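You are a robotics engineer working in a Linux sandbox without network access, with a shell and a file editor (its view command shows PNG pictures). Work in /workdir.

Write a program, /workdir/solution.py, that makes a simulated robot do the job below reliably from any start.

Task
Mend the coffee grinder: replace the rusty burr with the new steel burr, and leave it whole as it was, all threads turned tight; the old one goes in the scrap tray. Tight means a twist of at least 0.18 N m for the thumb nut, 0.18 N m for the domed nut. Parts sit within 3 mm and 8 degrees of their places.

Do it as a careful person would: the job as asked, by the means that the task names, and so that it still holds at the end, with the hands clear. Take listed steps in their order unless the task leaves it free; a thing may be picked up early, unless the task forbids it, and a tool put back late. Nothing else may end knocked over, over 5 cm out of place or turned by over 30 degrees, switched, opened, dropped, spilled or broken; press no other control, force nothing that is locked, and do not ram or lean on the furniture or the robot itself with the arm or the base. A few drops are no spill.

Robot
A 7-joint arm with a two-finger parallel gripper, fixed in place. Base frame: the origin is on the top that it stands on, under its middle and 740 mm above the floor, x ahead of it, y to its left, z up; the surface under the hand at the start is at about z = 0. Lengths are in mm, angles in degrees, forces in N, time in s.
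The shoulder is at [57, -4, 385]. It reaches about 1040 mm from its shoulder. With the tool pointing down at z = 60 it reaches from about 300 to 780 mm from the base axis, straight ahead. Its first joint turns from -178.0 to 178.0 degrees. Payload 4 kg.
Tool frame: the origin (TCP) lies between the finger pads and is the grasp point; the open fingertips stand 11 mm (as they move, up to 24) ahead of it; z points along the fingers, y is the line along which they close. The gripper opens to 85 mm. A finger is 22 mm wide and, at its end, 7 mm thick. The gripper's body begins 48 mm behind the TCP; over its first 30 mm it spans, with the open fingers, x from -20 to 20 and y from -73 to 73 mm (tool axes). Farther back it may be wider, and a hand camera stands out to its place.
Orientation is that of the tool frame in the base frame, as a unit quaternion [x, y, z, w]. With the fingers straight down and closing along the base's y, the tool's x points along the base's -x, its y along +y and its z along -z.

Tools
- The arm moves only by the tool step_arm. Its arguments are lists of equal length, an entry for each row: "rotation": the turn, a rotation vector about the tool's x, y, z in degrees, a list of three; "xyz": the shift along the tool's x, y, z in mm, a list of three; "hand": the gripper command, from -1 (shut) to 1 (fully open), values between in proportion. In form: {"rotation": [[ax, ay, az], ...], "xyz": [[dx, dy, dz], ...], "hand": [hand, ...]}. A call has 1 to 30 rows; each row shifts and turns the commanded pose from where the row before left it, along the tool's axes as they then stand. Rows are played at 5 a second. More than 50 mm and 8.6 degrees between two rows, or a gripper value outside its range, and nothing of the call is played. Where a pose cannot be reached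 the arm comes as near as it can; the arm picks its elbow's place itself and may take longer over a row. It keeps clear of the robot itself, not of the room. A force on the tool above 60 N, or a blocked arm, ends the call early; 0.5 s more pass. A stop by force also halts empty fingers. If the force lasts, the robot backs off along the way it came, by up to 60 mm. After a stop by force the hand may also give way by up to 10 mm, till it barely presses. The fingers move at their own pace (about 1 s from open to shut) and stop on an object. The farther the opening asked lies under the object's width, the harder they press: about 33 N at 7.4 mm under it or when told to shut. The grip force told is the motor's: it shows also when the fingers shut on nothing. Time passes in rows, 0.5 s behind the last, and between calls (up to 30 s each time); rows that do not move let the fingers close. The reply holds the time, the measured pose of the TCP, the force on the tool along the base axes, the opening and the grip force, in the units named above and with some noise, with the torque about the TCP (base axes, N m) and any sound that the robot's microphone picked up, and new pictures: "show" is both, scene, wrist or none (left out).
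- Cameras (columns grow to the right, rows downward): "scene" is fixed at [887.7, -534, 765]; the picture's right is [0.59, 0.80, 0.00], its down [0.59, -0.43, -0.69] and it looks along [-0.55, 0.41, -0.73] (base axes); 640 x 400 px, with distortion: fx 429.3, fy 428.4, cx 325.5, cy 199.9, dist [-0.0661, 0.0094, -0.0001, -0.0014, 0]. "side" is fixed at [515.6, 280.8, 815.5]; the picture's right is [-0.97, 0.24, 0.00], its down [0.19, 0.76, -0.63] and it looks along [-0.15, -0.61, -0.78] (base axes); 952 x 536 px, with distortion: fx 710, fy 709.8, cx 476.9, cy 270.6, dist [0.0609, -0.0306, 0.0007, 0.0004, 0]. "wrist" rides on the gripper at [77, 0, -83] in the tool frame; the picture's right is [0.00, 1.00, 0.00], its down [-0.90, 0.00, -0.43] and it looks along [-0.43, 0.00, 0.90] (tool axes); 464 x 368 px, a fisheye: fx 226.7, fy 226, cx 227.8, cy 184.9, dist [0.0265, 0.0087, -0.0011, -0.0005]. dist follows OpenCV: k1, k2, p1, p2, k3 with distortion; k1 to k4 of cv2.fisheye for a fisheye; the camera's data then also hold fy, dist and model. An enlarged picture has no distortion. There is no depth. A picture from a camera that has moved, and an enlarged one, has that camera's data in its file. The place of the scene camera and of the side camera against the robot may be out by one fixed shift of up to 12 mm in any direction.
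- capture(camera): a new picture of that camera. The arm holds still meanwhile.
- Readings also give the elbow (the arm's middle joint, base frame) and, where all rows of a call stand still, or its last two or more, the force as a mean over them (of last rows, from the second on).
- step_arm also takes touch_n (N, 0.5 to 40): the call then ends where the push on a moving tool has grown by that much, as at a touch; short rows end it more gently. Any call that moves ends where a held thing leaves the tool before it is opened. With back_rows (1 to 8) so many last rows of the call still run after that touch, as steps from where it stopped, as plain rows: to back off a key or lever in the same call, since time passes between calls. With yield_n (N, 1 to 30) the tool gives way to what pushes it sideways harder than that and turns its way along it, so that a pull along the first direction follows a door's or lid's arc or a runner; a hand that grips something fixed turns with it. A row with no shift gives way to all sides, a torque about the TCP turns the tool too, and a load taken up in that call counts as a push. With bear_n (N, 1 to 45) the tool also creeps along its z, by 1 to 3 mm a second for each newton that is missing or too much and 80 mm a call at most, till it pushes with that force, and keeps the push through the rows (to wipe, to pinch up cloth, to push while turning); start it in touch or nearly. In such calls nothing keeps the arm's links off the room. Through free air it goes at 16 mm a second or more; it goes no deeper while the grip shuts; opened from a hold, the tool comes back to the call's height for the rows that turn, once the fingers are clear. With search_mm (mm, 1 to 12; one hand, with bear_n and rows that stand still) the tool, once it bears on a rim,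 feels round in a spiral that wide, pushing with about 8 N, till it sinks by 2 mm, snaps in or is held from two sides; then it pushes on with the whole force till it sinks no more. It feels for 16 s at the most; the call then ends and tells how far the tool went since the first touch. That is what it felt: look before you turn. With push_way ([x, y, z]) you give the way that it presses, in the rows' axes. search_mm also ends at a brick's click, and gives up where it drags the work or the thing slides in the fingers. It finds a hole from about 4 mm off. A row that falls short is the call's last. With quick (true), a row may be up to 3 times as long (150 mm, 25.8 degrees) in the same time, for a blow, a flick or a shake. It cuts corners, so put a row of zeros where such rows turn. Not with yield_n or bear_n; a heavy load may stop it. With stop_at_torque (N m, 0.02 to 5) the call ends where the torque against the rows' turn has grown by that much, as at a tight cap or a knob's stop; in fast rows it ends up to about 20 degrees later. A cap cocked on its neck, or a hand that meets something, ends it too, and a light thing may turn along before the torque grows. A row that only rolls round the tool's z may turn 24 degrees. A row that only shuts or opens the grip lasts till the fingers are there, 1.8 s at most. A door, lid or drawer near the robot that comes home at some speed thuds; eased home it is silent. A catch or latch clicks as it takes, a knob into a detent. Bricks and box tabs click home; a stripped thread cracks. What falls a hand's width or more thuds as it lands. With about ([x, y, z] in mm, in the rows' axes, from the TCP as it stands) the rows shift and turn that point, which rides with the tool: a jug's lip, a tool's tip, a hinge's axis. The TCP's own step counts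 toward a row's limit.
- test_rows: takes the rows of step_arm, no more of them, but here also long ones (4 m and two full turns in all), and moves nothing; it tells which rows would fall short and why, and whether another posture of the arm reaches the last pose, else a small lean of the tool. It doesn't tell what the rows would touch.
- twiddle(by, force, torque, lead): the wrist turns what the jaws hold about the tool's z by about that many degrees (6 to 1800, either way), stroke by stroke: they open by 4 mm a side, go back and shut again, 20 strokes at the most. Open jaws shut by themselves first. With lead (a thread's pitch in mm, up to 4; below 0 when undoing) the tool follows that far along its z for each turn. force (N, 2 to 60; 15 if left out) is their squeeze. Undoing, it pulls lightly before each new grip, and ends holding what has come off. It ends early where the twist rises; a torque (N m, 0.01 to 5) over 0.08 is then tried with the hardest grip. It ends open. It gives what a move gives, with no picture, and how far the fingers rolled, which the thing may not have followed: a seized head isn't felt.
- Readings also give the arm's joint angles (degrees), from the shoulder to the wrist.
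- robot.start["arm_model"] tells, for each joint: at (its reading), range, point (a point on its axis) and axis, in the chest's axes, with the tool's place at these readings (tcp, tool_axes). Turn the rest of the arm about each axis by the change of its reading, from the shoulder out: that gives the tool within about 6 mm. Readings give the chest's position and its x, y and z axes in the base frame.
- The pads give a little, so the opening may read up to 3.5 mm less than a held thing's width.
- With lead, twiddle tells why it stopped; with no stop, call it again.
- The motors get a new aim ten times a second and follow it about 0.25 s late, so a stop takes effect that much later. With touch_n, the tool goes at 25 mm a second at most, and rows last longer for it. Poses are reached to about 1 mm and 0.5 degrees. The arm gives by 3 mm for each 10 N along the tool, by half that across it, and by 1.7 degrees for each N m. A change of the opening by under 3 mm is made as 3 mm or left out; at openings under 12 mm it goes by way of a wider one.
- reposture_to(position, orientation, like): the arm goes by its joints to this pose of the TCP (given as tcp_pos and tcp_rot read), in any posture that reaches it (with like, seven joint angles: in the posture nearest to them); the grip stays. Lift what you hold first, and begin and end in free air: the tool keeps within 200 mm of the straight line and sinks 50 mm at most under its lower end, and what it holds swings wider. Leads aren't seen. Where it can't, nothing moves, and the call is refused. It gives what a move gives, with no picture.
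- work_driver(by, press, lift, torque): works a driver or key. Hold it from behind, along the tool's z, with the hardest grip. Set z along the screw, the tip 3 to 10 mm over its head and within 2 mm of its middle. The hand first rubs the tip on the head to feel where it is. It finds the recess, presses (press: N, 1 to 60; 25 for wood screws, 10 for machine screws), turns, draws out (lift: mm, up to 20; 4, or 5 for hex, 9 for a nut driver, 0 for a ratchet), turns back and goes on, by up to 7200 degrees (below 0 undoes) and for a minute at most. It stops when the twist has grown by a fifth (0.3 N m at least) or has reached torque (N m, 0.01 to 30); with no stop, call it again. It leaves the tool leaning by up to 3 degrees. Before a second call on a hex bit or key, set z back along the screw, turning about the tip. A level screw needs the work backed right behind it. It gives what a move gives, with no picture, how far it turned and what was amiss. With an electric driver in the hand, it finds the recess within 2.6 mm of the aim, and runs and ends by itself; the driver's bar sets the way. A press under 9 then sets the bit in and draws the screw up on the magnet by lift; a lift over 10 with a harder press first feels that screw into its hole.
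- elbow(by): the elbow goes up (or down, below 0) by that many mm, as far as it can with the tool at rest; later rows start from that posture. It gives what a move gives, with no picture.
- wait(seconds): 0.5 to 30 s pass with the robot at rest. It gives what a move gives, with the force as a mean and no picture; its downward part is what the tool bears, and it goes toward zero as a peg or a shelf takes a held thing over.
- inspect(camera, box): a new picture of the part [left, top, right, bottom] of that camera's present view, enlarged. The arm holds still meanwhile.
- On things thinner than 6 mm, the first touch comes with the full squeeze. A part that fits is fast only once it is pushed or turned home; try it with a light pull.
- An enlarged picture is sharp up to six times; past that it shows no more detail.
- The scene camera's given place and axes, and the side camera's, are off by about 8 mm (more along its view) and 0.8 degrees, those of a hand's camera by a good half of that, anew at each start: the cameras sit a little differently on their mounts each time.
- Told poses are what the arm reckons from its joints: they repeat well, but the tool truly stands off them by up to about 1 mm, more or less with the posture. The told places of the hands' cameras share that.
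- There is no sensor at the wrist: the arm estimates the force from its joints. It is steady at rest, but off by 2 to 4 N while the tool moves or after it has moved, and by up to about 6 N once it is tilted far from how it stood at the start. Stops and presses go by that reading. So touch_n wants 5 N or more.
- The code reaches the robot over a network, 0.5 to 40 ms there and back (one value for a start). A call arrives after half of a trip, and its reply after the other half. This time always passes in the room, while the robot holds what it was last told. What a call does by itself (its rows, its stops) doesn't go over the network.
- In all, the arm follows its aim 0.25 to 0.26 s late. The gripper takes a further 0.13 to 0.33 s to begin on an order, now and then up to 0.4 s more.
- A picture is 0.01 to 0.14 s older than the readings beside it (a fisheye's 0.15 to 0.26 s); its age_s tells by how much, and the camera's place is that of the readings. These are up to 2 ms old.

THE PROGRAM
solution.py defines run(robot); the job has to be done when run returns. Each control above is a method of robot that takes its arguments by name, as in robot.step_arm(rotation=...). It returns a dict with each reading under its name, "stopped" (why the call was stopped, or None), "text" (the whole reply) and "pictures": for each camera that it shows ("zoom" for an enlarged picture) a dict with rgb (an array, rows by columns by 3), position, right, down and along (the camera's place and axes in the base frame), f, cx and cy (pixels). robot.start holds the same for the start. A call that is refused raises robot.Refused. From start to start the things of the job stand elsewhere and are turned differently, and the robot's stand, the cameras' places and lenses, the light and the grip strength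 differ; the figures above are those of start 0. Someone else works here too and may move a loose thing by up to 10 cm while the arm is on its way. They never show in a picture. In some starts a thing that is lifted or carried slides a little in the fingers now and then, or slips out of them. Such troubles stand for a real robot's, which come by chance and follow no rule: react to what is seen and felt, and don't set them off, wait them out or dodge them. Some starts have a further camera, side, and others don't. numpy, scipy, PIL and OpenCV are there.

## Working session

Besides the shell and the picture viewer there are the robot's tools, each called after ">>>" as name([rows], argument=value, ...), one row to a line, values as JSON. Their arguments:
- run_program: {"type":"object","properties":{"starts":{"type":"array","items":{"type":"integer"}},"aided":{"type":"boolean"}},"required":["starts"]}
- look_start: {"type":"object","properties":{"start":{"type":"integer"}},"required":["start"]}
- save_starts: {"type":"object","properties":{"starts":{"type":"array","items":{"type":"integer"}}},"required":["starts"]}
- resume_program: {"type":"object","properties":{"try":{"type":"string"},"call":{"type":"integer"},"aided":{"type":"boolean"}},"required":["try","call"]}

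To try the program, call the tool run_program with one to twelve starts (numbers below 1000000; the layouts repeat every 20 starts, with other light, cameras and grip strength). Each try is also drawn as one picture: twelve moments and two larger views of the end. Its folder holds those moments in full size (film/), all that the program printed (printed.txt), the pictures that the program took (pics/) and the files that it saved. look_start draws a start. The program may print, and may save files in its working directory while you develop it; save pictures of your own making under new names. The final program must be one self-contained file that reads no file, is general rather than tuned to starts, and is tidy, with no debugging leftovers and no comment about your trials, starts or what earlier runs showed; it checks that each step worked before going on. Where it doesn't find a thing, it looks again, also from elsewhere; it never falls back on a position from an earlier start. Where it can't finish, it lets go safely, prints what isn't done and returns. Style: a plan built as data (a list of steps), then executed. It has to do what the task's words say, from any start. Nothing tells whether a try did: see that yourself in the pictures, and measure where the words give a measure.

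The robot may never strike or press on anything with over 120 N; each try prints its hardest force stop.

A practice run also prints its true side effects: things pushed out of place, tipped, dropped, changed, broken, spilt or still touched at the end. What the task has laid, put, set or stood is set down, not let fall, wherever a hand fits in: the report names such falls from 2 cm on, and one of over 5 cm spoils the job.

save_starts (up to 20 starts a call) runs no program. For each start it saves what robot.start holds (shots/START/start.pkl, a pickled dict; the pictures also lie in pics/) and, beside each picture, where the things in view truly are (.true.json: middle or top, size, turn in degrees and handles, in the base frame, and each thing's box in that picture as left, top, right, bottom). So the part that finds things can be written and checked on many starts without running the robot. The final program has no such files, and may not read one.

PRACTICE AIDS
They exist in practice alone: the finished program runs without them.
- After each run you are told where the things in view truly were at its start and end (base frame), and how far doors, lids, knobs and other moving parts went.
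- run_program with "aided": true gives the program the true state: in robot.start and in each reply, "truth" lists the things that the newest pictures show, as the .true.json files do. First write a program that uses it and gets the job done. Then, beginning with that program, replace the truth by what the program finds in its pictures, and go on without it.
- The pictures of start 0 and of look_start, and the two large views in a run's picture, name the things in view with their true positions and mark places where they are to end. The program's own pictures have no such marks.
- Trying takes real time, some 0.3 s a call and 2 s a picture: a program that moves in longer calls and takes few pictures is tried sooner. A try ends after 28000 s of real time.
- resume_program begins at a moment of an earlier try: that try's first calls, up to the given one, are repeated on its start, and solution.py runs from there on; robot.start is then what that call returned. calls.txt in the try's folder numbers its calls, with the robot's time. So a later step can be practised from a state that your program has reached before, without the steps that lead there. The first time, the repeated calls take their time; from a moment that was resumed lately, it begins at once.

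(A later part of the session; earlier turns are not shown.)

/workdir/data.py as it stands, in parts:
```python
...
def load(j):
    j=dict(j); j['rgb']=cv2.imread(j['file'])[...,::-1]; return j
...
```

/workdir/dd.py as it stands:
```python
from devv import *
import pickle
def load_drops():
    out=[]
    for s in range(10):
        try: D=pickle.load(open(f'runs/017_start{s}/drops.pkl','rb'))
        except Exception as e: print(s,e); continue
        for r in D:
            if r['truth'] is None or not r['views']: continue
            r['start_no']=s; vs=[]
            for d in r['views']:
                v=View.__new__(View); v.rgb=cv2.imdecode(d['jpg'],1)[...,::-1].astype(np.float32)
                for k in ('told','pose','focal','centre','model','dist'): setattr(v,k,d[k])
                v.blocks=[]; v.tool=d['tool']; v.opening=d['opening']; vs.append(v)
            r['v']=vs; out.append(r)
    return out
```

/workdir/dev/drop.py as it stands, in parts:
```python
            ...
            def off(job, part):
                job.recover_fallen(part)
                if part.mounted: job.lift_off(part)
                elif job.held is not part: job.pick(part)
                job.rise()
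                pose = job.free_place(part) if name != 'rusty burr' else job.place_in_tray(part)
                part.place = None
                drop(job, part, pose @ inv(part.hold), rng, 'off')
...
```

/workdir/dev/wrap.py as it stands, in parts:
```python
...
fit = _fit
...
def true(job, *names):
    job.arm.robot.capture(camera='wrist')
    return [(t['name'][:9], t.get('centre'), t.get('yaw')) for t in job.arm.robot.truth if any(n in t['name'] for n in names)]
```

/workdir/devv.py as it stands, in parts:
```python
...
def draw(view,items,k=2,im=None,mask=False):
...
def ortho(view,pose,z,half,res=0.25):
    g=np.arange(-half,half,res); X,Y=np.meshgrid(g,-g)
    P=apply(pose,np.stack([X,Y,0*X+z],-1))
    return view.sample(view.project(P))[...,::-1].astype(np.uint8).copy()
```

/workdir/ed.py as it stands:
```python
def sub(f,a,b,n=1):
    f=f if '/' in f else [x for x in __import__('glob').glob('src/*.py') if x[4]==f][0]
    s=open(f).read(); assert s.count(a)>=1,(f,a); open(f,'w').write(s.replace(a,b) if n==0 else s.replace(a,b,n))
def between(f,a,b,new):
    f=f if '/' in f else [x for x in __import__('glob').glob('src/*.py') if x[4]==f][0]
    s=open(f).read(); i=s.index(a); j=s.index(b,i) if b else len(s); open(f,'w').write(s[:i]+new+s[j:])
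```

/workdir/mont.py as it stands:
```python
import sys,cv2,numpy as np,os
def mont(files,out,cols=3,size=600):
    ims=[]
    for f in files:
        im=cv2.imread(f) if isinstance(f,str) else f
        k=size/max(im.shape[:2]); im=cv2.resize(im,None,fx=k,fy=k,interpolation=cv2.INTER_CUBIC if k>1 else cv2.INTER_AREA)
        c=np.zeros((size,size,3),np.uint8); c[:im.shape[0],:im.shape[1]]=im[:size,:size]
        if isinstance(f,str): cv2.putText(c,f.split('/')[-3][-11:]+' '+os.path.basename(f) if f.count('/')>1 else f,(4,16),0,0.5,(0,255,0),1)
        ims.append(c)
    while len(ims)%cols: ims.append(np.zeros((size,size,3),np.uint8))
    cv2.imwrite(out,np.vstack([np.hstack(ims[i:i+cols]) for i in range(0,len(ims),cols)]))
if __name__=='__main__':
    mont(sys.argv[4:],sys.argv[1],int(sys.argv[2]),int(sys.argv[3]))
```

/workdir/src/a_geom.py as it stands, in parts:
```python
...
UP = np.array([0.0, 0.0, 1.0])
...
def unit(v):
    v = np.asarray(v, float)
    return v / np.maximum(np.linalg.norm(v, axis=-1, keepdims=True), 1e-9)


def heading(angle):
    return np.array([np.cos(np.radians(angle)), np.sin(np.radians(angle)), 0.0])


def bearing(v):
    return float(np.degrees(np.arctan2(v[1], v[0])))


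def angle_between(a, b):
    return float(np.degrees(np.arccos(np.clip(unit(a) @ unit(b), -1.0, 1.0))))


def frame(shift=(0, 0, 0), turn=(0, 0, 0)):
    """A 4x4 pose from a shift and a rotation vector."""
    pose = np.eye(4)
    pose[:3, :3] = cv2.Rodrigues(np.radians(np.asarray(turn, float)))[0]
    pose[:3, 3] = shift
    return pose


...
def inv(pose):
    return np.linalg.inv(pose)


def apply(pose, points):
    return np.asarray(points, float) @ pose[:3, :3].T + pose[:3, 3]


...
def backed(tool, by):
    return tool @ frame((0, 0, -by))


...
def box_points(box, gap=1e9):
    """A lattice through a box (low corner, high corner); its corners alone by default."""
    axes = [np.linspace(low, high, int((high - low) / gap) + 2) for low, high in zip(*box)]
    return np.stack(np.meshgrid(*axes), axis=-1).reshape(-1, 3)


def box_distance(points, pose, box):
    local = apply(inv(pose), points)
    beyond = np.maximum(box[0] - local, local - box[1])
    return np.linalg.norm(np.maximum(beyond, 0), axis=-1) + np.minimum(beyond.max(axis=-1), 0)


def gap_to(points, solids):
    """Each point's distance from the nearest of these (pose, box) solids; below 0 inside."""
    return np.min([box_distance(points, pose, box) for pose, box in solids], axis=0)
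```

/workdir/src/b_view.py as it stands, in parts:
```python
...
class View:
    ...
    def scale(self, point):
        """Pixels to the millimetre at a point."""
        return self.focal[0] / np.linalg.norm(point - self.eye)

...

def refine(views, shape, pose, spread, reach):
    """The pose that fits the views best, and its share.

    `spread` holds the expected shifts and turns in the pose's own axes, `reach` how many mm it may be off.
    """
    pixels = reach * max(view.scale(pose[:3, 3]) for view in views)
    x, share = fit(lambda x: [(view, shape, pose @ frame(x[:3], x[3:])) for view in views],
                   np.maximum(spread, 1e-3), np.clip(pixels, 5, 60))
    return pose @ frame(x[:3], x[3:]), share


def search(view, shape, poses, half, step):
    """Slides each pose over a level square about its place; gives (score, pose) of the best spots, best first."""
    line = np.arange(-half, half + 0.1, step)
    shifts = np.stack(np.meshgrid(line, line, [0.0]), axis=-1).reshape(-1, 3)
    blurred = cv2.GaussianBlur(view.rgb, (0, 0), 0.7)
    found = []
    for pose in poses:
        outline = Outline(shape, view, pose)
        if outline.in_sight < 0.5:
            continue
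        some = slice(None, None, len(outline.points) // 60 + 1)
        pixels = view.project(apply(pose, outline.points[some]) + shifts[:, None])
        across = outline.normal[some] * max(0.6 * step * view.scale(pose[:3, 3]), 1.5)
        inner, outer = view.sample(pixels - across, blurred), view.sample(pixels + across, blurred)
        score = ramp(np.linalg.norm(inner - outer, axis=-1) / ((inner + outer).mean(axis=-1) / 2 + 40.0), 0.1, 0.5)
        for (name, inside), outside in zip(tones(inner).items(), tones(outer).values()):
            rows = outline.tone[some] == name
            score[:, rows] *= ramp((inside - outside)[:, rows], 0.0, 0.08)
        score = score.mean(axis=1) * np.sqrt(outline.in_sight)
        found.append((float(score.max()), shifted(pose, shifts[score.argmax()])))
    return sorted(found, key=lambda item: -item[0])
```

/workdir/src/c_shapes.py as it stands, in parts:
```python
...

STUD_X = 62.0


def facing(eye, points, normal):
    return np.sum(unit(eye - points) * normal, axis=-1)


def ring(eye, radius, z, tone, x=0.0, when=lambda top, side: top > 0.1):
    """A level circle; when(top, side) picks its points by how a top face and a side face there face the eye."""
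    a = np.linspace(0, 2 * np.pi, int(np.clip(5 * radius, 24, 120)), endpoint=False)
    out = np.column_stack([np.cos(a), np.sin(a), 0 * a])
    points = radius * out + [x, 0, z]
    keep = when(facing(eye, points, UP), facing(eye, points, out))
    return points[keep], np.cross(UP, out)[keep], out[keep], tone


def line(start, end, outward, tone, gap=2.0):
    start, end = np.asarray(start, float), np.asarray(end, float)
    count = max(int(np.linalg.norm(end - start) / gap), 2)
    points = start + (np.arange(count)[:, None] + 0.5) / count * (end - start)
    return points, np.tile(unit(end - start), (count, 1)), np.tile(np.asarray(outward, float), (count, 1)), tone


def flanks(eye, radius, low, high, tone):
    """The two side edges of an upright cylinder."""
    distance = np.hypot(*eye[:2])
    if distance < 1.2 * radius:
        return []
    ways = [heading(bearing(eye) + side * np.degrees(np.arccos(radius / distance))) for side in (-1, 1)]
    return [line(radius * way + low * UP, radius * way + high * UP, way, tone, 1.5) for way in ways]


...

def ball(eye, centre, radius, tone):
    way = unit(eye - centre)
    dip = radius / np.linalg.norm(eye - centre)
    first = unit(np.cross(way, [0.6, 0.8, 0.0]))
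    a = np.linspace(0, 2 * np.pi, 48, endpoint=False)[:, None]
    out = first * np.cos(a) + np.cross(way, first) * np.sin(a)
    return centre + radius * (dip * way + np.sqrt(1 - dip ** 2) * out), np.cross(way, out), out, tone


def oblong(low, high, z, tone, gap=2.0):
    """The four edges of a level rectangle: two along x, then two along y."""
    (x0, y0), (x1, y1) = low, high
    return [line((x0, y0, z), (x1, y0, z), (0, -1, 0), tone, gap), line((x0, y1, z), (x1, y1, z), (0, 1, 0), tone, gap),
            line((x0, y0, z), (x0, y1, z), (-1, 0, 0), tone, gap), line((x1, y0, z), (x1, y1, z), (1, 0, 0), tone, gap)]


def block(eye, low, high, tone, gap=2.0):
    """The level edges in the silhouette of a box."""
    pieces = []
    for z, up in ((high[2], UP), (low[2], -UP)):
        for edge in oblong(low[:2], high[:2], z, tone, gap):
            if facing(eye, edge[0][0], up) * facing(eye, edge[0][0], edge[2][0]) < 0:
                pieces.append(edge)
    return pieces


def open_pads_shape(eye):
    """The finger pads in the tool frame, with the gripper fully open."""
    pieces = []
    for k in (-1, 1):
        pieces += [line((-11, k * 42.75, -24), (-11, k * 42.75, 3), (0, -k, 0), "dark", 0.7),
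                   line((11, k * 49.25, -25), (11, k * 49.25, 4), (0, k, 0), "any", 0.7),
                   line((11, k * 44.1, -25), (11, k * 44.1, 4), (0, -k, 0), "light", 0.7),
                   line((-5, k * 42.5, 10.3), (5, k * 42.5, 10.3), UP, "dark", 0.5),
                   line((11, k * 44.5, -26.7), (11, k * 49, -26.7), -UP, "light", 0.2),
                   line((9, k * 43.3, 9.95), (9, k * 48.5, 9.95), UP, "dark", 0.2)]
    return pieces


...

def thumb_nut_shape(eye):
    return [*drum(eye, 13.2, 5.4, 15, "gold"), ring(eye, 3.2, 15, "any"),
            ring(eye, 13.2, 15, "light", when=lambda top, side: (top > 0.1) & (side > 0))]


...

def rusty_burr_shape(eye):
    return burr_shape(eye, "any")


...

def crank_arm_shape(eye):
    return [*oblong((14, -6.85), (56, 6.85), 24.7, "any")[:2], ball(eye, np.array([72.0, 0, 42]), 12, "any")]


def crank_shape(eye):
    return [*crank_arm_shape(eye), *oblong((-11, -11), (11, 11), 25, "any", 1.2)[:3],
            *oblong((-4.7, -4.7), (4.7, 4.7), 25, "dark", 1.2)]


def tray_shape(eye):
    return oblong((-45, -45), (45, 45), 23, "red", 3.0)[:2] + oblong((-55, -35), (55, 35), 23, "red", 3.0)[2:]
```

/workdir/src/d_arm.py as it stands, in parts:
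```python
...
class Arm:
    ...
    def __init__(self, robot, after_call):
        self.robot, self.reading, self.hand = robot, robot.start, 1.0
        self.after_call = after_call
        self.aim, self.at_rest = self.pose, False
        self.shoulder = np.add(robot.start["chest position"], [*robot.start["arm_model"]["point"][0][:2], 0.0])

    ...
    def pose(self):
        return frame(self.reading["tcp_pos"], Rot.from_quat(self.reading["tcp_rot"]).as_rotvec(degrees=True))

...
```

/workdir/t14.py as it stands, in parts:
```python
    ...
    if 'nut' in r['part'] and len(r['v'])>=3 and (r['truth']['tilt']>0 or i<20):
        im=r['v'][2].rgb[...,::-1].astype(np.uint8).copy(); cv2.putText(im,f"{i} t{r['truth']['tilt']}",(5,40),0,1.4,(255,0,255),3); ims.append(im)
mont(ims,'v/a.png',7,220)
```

View /workdir/v/a.png

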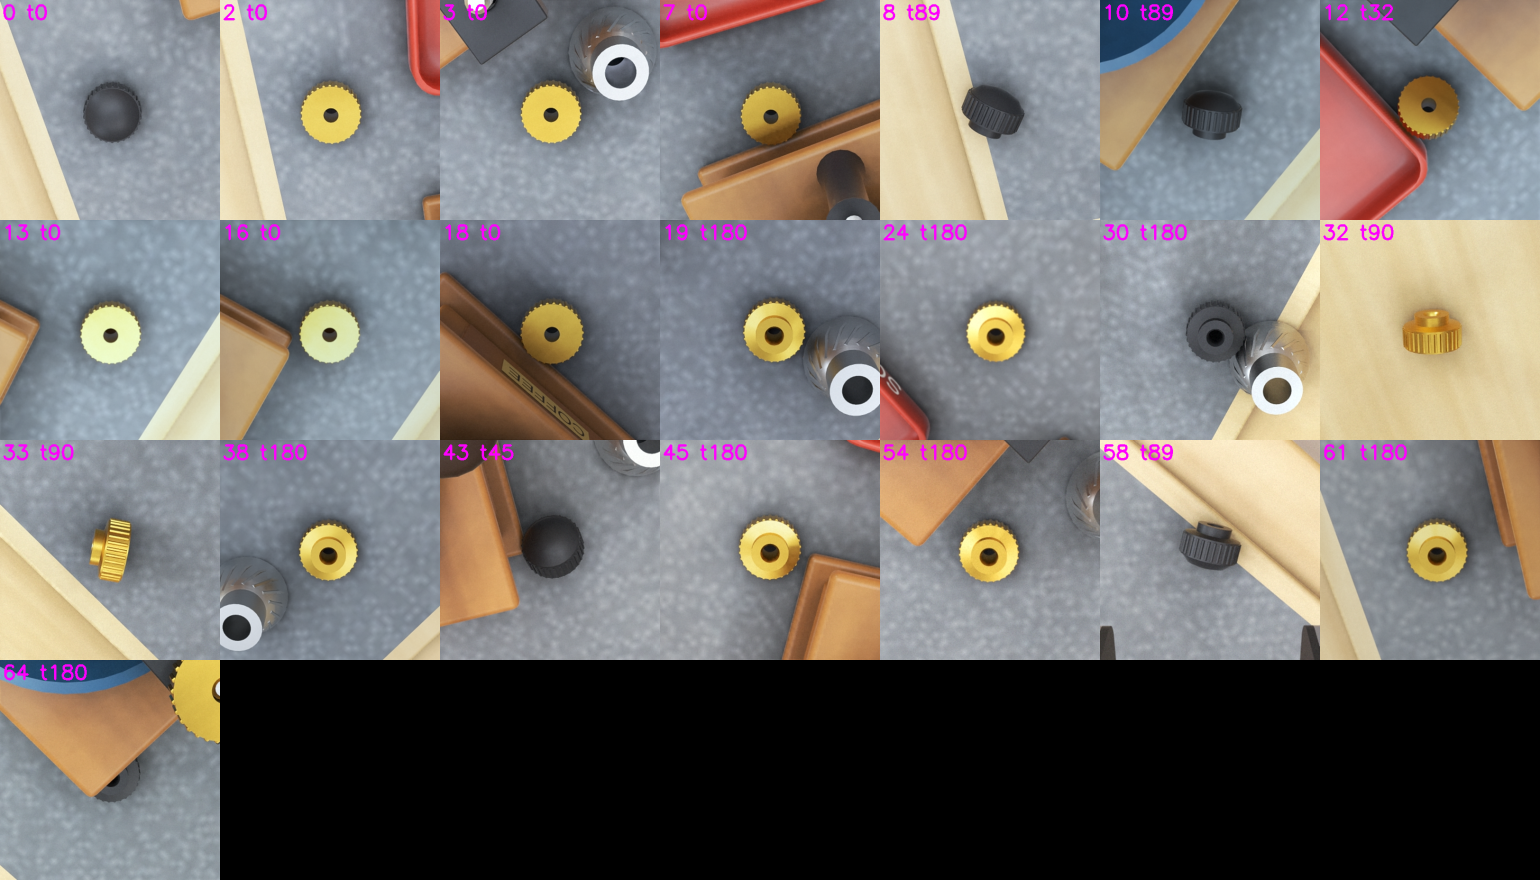

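```bash
cd /workdir && cat > t15.py <<'EOF'
from dd import *
from mont import mont
D=load_drops()
ims=[]
for i,r in enumerate(D):
    if 'nut' not in r['part'] and len(r['v'])>=3 and (r['truth']['tilt']>0):
        im=r['v'][2].rgb[...,::-1].astype(np.uint8).copy(); cv2.putText(im,f"{i} t{r['truth']['tilt']}",(5,40),0,1.4,(255,0,255),3); ims.append(im)
mont(ims,'v/a.png',7,225)
EOF
python3 t15.py
```

```text
(no output)
```

View /workdir/v/a.png

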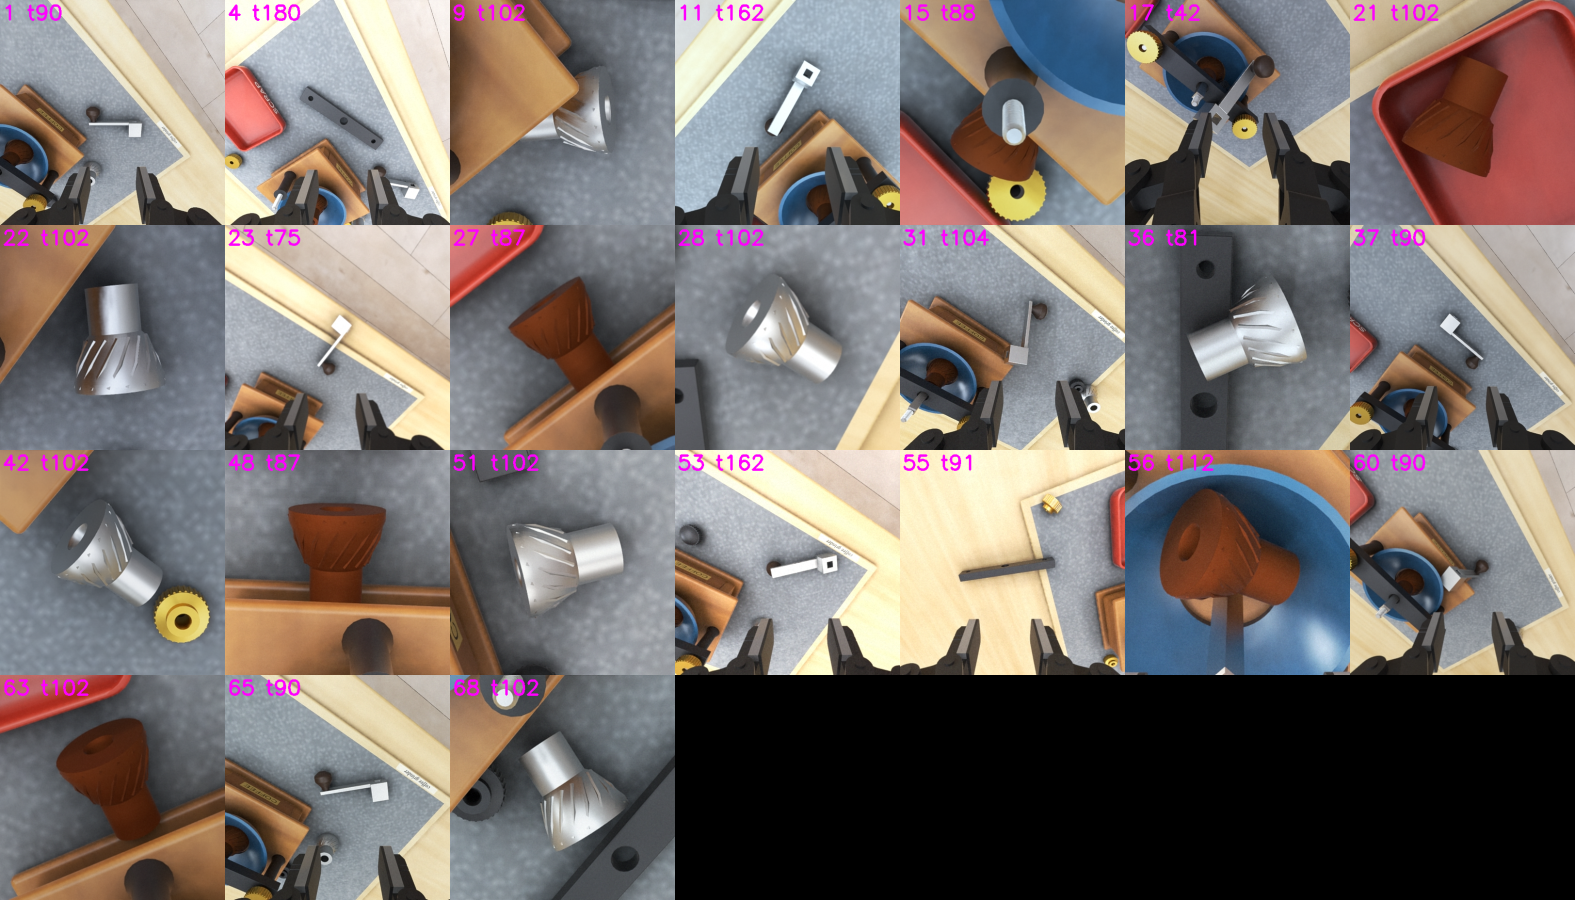

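```bash
cd /workdir && cat > t16.py <<'EOF'
from dd import *
from mont import mont
D=load_drops()
ims=[]
for i,k in ((33,2),(33,3),(10,2),(10,3),(22,2),(51,3),(24,2),(30,2)):
    r=D[i]; c=np.array(r['truth']['centre']); v=r['v'][k]
    half=20 if 'nut' in r['part'] else 32
    im=ortho(v,frame(c*[1,1,0]),c[2]+(7 if r['truth']['tilt']>170 else 0),half,half/195)
    for t in range(-30,31,5):
        p=int(195+t*195/half); cv2.line(im,(p,0),(p,8),(255,0,255),1); cv2.line(im,(0,p),(8,p),(255,0,255),1)
    im=np.clip((im/255.)**0.7*255,0,255).astype(np.uint8)
    cv2.putText(im,f"{i}",(15,40),0,1,(255,0,255),2); ims.append(im)
mont(ims,'v/a.png',4,390)
import pickle
S=pickle.load(open('shots/0/start.pkl','rb')); m=S['arm_model']; print({k:np.round(v,1).tolist() if not isinstance(v,str) else v for k,v in m.items()})
EOF
python3 t16.py
```

```text
Traceback (most recent call last):
  File "/workdir/t16.py", line 15, in <module>
    S=pickle.load(open('shots/0/start.pkl','rb')); m=S['arm_model']; print({k:np.round(v,1).tolist() if not isinstance(v,str) else v for k,v in m.items()})
                                                                              ~~~~~~~~^^^^^
numpy._core._exceptions._UFuncOutputCastingError: Cannot cast ufunc 'multiply' output from dtype('float64') to dtype('bool') with casting rule 'same_kind'
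```

View /workdir/v/a.png

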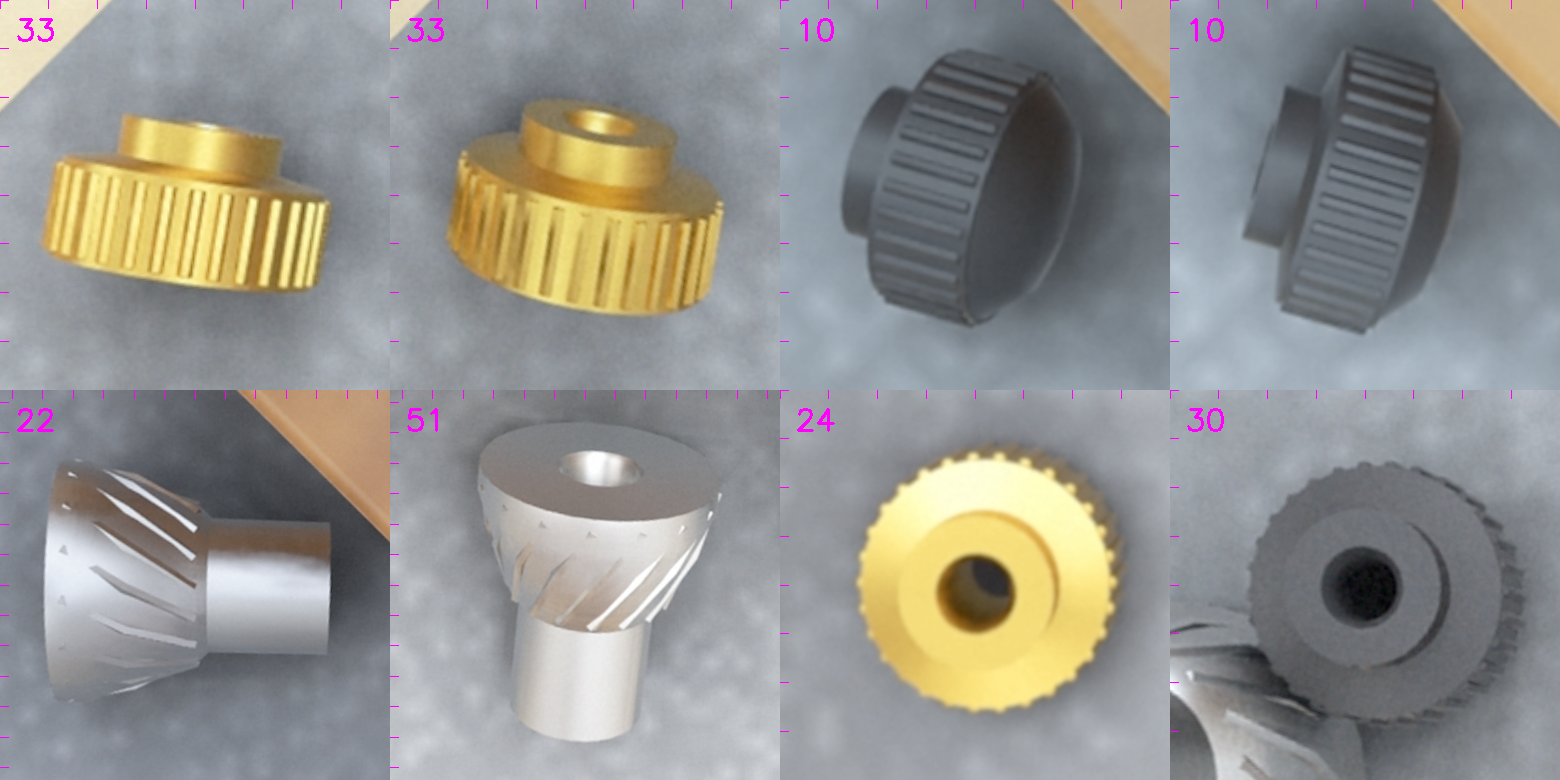

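```bash
cd /workdir && cat > t16.py <<'EOF'
from dd import *
from mont import mont
import pickle
S=pickle.load(open('shots/0/start.pkl','rb')); m=S['arm_model']
for k in ('at','range','point','axis'): print(k,m[k])
D=load_drops()
ims=[]
for i,k in ((11,2),(60,2),(37,2)):
    r=D[i]; v=r['v'][k]; g=r['grinder']
    it=[(lambda e:[p for z,(a,b) in ((66.5,(75,64)),(9,(64,64)),(17,(64,64))) for p in oblong((-a,-b),(a,b),z,'any',4)],g)]
    ims.append(draw(v,it,k=2))
mont(ims,'v/a.png',3,520)
EOF
python3 t16.py
```

```text
at [-37.07, 26.62, 15.82, 70.47, -7.1, 83.88, -127.92]
range [[-175.0, 175.0], [-126.0, 126.0], [-175.0, 175.0], [2.0, 145.0], [-175.0, 175.0], [-117.0, 117.0], [-175.0, 175.0]]
point [[60.0, 0.0, -128.3], [56.8, -4.3, 0.0], [128.1, -66.2, 188.1], [208.3, -119.1, 375.4], [340.7, -278.5, 352.2], [405.6, -361.4, 340.9], [405.7, -361.1, 173.4]]
axis [[0.0, 0.0, 1.0], [0.6028, 0.7979, 0.0], [-0.3575, 0.2701, -0.894], [0.7744, 0.6207, -0.1222], [-0.6114, 0.784, 0.1075], [0.7886, 0.6149, 0.0006], [0.0001, -0.0011, 1.0]]
```

View /workdir/v/a.png

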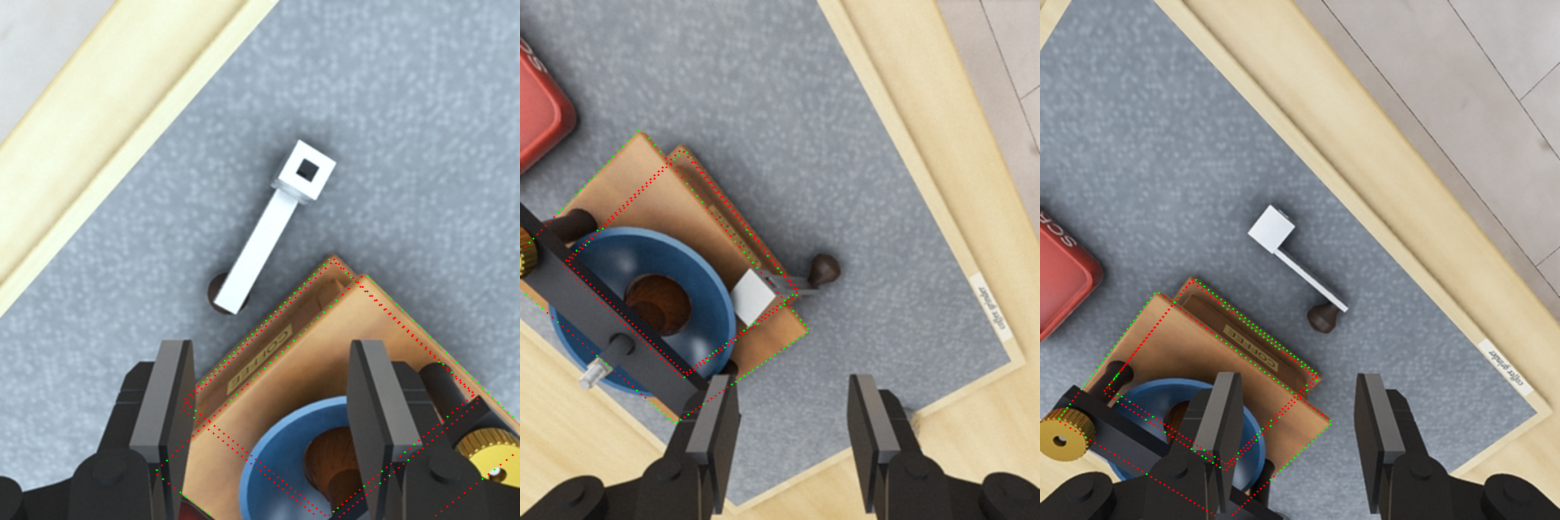

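```bash
cd /workdir && cp -r src /tmp/src_016b && python3 - <<'EOF'
import json,glob
seen={}
for f in glob.glob('shots/*/pics/*.true.json'):
    for t in json.load(open(f))['things']:
        if 'size' in t: seen.setdefault(t['name'],(t['size'],t.get('foot_top_z')))
for k,v in seen.items(): print(k,v)
EOF
```

```text
new steel burr ([39.0, 37.0, 42.0], [9.0, 51.0])
bridge bar ([152.0, 22.0, 12.0], [113.0, 125.0])
grinder crank ([24.0, 95.0, 51.0], [125.0, 176.0])
thumb nut ([26.0, 25.0, 15.0], [125.0, 140.0])
domed nut ([26.0, 25.0, 20.0], [150.0, 170.0])
rusty burr ([39.0, 37.0, 42.0], [69.0, 111.0])
mend scrap ([104.0, 84.0], None)
blue coffee grinder ([150.0, 134.0, 152.0], [9.0, 161.0])
grey project board ([480.0, 340.0, 9.0], [0.0, 9.0])
scrap tray ([110.0, 90.0, 24.0], [9.0, 33.0])
```

```bash
cd /workdir && cat > /tmp/p5.py <<'EOF'
from ed import *
# ---- geometry
sub('a','''    return np.min([box_distance(points, pose, box) for pose, box in solids], axis=0)
''','''    return np.min([box_distance(points, pose, box) for pose, box in solids], axis=0)


def cheapest(options, surcharge):
    """Of (cost, choice) options, the choice that costs least with its surcharge; None if all are endless."""
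    least, best = np.inf, None
    for cost, choice in sorted(options, key=lambda option: option[0]):
        if cost >= least:
            break
        cost += surcharge(choice)
        if cost < least:
            least, best = cost, choice
    return best
''')
# ---- refine
between('b','def refine(','def search(','''def refine(views, shape, pose, spread, reach, yaw=None):
    """The pose that fits the views best, and its share.

    `spread` holds the expected shifts and turns along level axes, whose x has the bearing `yaw` or else that of
    the pose; `reach` is how many mm the pose may be off.
    """
    axes = frame(pose[:3, 3], (bearing(pose[:3, 0]) if yaw is None else yaw) * UP)
    local = inv(axes) @ pose
    pixels = reach * max(view.scale(pose[:3, 3]) for view in views)
    x, share = fit(lambda x: [(view, shape, axes @ frame(x[:3], x[3:]) @ local) for view in views],
                   np.maximum(spread, 1e-3), np.clip(pixels, 5, 60))
    return axes @ frame(x[:3], x[3:]) @ local, share


''')
# ---- shapes
sub('c','''STUD_X = 62.0
''','''STUD_X = 62.0
THUMB_NUT = ((8, 0), (8, 4), (13.2, 5.4), (13.2, 15))        # profiles: (radius, z) from the underside up
DOMED_NUT = ((8, 0), (8, 4), (13.2, 5.2), (13.2, 15), (6.5, 19.5))
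BURR = ((19.6, 0), (19.6, 3), (12.3, 22), (11.05, 23), (11.05, 42))
HUB, ARM = ((-11, -11, 0), (11, 11, 25)), ((11, -6.85, 19), (80, 6.85, 24.7))
KNOB = np.array([72.0, 0.0, 42.0])
''')
between('c','def ring(','def line(','''def circle(radius, z, count):
    return np.array([radius * heading(way) + z * UP for way in np.linspace(0, 360, count, endpoint=False)])


def ring(eye, radius, z, tone, x=0.0, when=lambda face: face(0, 1) > 0.1):
    """A level circle; `when` picks its points by face(out, up): how a face with that normal there faces the eye."""
    a = np.linspace(0, 2 * np.pi, int(np.clip(5 * radius, 24, 120)), endpoint=False)
    out = np.column_stack([np.cos(a), np.sin(a), 0 * a])
    points = radius * out + [x, 0, z]
    keep = when(lambda outward, upward: facing(eye, points, outward * out + upward * UP))
    return points[keep], np.cross(UP, out)[keep], out[keep], tone


''')
between('c','def flanks(','def ball(','''def silhouette(eye, pieces, inside):
    """The pieces without their points that lie before or behind the body; inside(points) tells what is in it."""
    kept = []
    for points, along, outward, tone in pieces:
        rays = points[:, None] + unit(eye - points)[:, None] * np.arange(-60, 60, 2.0)[:, None]
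        clear = ~inside(rays).any(axis=1)
        kept.append((points[clear], along[clear], outward[clear], tone))
    return kept


def lathe(eye, profile, tone):
    """The silhouette of a turned body."""
    radii, heights = np.transpose(profile)
    normals = np.vstack([(0, -1), unit(np.column_stack([np.diff(heights), -np.diff(radii)])), (0, 1)])
    pieces = []
    for (radius, z), below, above in zip(profile, normals, normals[1:]):
        points, along, out, _ = ring(eye, radius, z, tone, when=lambda face: face(*below) * face(*above) < 0)
        pieces.append((points, along, out * (below + above)[0] + UP * (below + above)[1], tone))
    for (r0, z0), (r1, z1), (out, up) in zip(profile, profile[1:], normals[1:]):
        cosine = (r0 - up / out * (eye[2] - z0)) / max(np.hypot(*eye[:2]), 1e-6)
        for side in (-1, 1) if abs(cosine) < 0.9 else ():
            way = heading(bearing(eye) + side * np.degrees(np.arccos(cosine)))
            pieces.append(line(r0 * way + z0 * UP, r1 * way + z1 * UP, out * way + up * UP, tone, 1.5))
    return silhouette(eye, pieces, lambda p: np.hypot(p[..., 0], p[..., 1])
                      < np.interp(p[..., 2], heights, radii, left=0, right=0) - 0.3)


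''')
between('c','def block(','def open_pads_shape(','''def block(eye, low, high, tone, gap=2.0):
    """The edges in the silhouette of a box."""
    bounds, pieces = np.array([low, high], float), []
    for axes in ([1, 2], [0, 2], [0, 1]):
        for sides in np.ndindex(2, 2):
            ends, normals = bounds.copy(), np.eye(3)[axes] * (2 * np.array(sides)[:, None] - 1)
            ends[:, axes] = bounds[sides, axes]
            if np.prod(facing(eye, ends[0], normals)) < 0:
                pieces.append(line(*ends, normals.sum(axis=0), tone, gap))
    return pieces


''')
between('c','def thumb_nut_shape(','def rusty_burr_shape(','''def from_above(eye, z):
    return angle_between(eye - z * UP, UP) < 55


def nut_underside(eye):
    """The hole and the neck's rim, which tell a nut that lies upside down."""
    return [ring(eye, 4, 0, "dark", when=lambda face: face(0, -1) > 0.5),
            ring(eye, 8, 0, "any", when=lambda face: (face(0, -1) > 0.5) & (face(1, 0) > 0))]


def thumb_nut_shape(eye):
    return [*lathe(eye, THUMB_NUT, "gold"), *nut_underside(eye), ring(eye, 3.2, 15, "any"),
            ring(eye, 13.2, 15, "light", when=lambda face: (face(0, 1) > 0.5) & (face(1, 0) > 0))]


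def domed_nut_shape(eye):
    return [*lathe(eye, DOMED_NUT, "dark"), *nut_underside(eye)]


def burr_shape(eye, tone="light"):
    if not from_above(eye, 42):
        return lathe(eye, BURR, "any")
    return [ring(eye, 11.05, 42, tone), ring(eye, 6.1, 42, "dark"),
            ring(eye, 11.05, 23, "any", when=lambda face: face(1, 0) > 0.1),
            ring(eye, 19.6, 0.3, "any", when=lambda face: face(1, 0) > -0.1)]


''')
between('c','def crank_arm_shape(','def tray_shape(','''def crank_arm_shape(eye):
    return [*oblong((14, -6.85), (56, 6.85), 24.7, "any")[:2], ball(eye, KNOB, 12, "any")]


def crank_shape(eye):
    if not from_above(eye, 25):
        pieces = [*block(eye, *HUB, "any", 1.5), *block(eye, *ARM, "any", 1.5), ball(eye, KNOB, 12, "any")]
        return silhouette(eye, pieces, lambda p: gap_to(p, [(np.eye(4), HUB), (np.eye(4), ARM)]) < -0.3)
    return [*crank_arm_shape(eye), *oblong((-11, -11), (11, 11), 25, "any", 1.2)[:3],
            *oblong((-4.7, -4.7), (4.7, 4.7), 25, "dark", 1.2)]


''')
EOF
PYTHONPATH=/workdir python3 /tmp/p5.py
cat > src/e_things.py <<'EOF'
# ---------------------------------------------------------------- the things of the job

FELT_Z = 9.0


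@dataclass(eq=False)
class Thing:
    name: str
    shape: Callable
    boxes: list                     # what it fills, in its own frame
    hull: np.ndarray = None         # points of its surface; those of the boxes by default
    symmetry: int = 180             # the least turn that leaves it looking the same; 0 if it is round
    rests: tuple = ((0, 0, 0),)     # the turns in which it can lie on the board, the proper one first
    pose: np.ndarray = None         # in the base frame, once it has been seen
    lost: bool = False              # it has fallen, and has not been seen since

    def __post_init__(self):
        if self.hull is None:
            self.hull = np.vstack([box_points(box, 12) for box in self.boxes])

    @property
    def is_round(self):
        return self.symmetry == 0

    def solids(self, pose=None):
        if pose is None and (self.pose is None or self.lost):
            return []
        return [(self.pose if pose is None else pose, np.array(box, float)) for box in self.boxes]

    def points(self, pose=None):
        return apply(self.pose if pose is None else pose, self.hull)


@dataclass(eq=False)
class Part(Thing):
    seat: np.ndarray = None         # its place in the grinder's frame
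    entry: float = 161.0            # height of the tip that it goes over, in the grinder's frame
    grip_z: float = 10.2            # the middle of the pads stands this far over its underside
    width: float = 22.0             # between the pads
    spare_grips: tuple = ()         # further (spin, point) by which it can be taken when it has fallen over
    thread: float = 0.0             # how far it is screwed down
    mounted: bool = True
    raised: float = 0.0             # how far it stands over its seat while it is mounted
    place: np.ndarray = None        # where it is to be set down on the board
    hold: np.ndarray = None         # its pose in the tool frame while it is held

    def grip(self, spin=0.0, pitch=0.0, point=None):
        """The tool in the part's frame: spun about its z, and pitched about the middle of the pads."""
        point = self.grip_z * UP if point is None else point
        pads = frame(point + 11 * min(abs(np.sin(np.radians(pitch))), 0.5) * UP, spin * UP)
        return backed(pads @ frame(turn=(0, pitch, 0)) @ frame(turn=(180, 0, 0)), 16)

    def is_straight(self, hold):
        """Whether it can go on the grinder when it is held like this."""
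        return angle_between(hold[:3, 2], -UP) < 31 and (self.is_round or abs(hold[1, 1]) > 0.7)


def upright_box(radius, low, high, x=0.0):
    return (x - radius, -radius, low), (x + radius, radius, high)


def turned_hull(profile):
    return np.array([radius * heading(way) + z * UP for radius, z in profile for way in range(0, 360, 30)])


def make_things():
    nut = dict(symmetry=0, width=25.5, rests=((0, 0, 0), (0, 30, 0), (0, 90, 0), (0, 180, 0)))
    thumb_nut = dict(shape=thumb_nut_shape, boxes=[upright_box(13.2, 0, 15)], hull=turned_hull(THUMB_NUT),
                     entry=137.0, thread=7.0, **nut)
    burr = dict(boxes=[upright_box(19.6, 0, 23), upright_box(11, 23, 42)], hull=turned_hull(BURR), symmetry=0,
                rests=((0, 0, 0), (0, 102, 0)), seat=frame((0, 0, 69)), grip_z=34.0)
    things = [
        Thing("grinder", grinder_shape,
              [upright_box(64, FELT_Z, 60), ((-9, -71, 25), (9, 71, 50)), ((-75, -64, 55), (75, 64, 68)),
               upright_box(53, 68, 97), upright_box(5, 97, 161),
               upright_box(8, 68, 137, -STUD_X), upright_box(8, 68, 137, STUD_X)]),
        Thing("scrap tray", tray_shape, [((-55, -45, 0), (-48, 45, 24)), ((48, -45, 0), (55, 45, 24)),
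                                         ((-55, -45, 0), (55, -38, 24)), ((-55, 38, 0), (55, 45, 24))]),
        Part("domed nut", domed_nut_shape, [upright_box(13.2, 0, 20)], turned_hull(DOMED_NUT),
             seat=frame((0, 0, 150)), thread=6.5, **nut),
        Part("crank", crank_shape, [HUB, ARM, upright_box(12, 25, 54, KNOB[0])], symmetry=360,
             rests=((0, 16, 0), (90, 0, 0), (-90, 0, 0), (0, 162, 0)), seat=frame((0, 0, 125), -90 * UP), grip_z=11.0,
             spare_grips=tuple((spin, point) for spin in (90, 270) for point in (KNOB, -2 * UP))),
        Part("first thumb nut", seat=frame((STUD_X, 0, 125)), **thumb_nut),
        Part("second thumb nut", seat=frame((-STUD_X, 0, 125)), **thumb_nut),
        Part("bridge", bridge_shape, [((-76, -11, 0), (76, 11, 12))], seat=frame((0, 0, 113)), grip_z=9.7),
        Part("rusty burr", rusty_burr_shape, **burr),
        Part("new burr", burr_shape, mounted=False, **burr)]
    return {thing.name: thing for thing in things}


EOF
python3 - <<'EOF'
import sys; sys.path.insert(0,'/workdir')
from ed import *
between('c','def circle(','def ring(','')
EOF
cat > t17.py <<'EOF'
import numpy as np,glob,time
old={};new={}
exec(''.join(open(f).read() for f in sorted(glob.glob('/tmp/src_016b/[a-c]*.py'))),old)
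exec(''.join(open(f).read() for f in sorted(glob.glob('/workdir/src/[a-c]*.py'))),new)
for n in ('thumb_nut','domed_nut','burr','bridge','crank','grinder'):
  for eye in ((5,3,250),(77,0,109),(77,20,150),(110,30,109)):
    e=np.array(eye,float)+[0,0,100*(n=='grinder')+40*(n=='burr')]
    a=np.vstack([p[0] for p in old[n+'_shape'](e)]); t=time.time(); P=new[n+'_shape'](e); t=time.time()-t; b=np.vstack([p[0] for p in P])
    d=np.linalg.norm(a[:,None]-b,axis=-1)
    print(n,eye,len(a),len(b),'lost',(d.min(1)>.01).sum(),'new',(d.min(0)>.01).sum(),f'{t*1000:.1f}ms')
EOF
python3 t17.py
```

```text
thumb_nut (5, 3, 250) 90 90 lost 0 new 0 1.1ms
thumb_nut (77, 0, 109) 131 131 lost 0 new 0 1.3ms
thumb_nut (77, 20, 150) 132 132 lost 0 new 0 1.2ms
thumb_nut (110, 30, 109) 133 141 lost 0 new 8 1.2ms
domed_nut (5, 3, 250) 66 66 lost 0 new 0 0.8ms
domed_nut (77, 0, 109) 78 78 lost 0 new 0 1.2ms
domed_nut (77, 20, 150) 78 78 lost 0 new 0 1.3ms
domed_nut (110, 30, 109) 78 86 lost 0 new 8 1.2ms
burr (5, 3, 250) 183 183 lost 0 new 0 0.3ms
burr (77, 0, 109) 153 153 lost 0 new 0 0.3ms
burr (77, 20, 150) 155 155 lost 0 new 0 0.3ms
burr (110, 30, 109) 157 157 lost 0 new 0 0.2ms
bridge (5, 3, 250) 216 216 lost 0 new 0 0.8ms
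bridge (77, 0, 109) 216 224 lost 0 new 8 0.7ms
bridge (77, 20, 150) 216 224 lost 0 new 8 0.7ms
bridge (110, 30, 109) 216 224 lost 0 new 8 0.7ms
crank (5, 3, 250) 172 172 lost 0 new 0 0.4ms
crank (77, 0, 109) 172 172 lost 0 new 0 0.4ms
crank (77, 20, 150) 172 172 lost 0 new 0 0.3ms
crank (110, 30, 109) 172 172 lost 0 new 0 0.3ms
grinder (5, 3, 250) 378 378 lost 0 new 0 0.7ms
grinder (77, 0, 109) 332 336 lost 0 new 4 0.8ms
grinder (77, 20, 150) 354 358 lost 0 new 4 0.8ms
grinder (110, 30, 109) 332 336 lost 0 new 4 0.7ms
```

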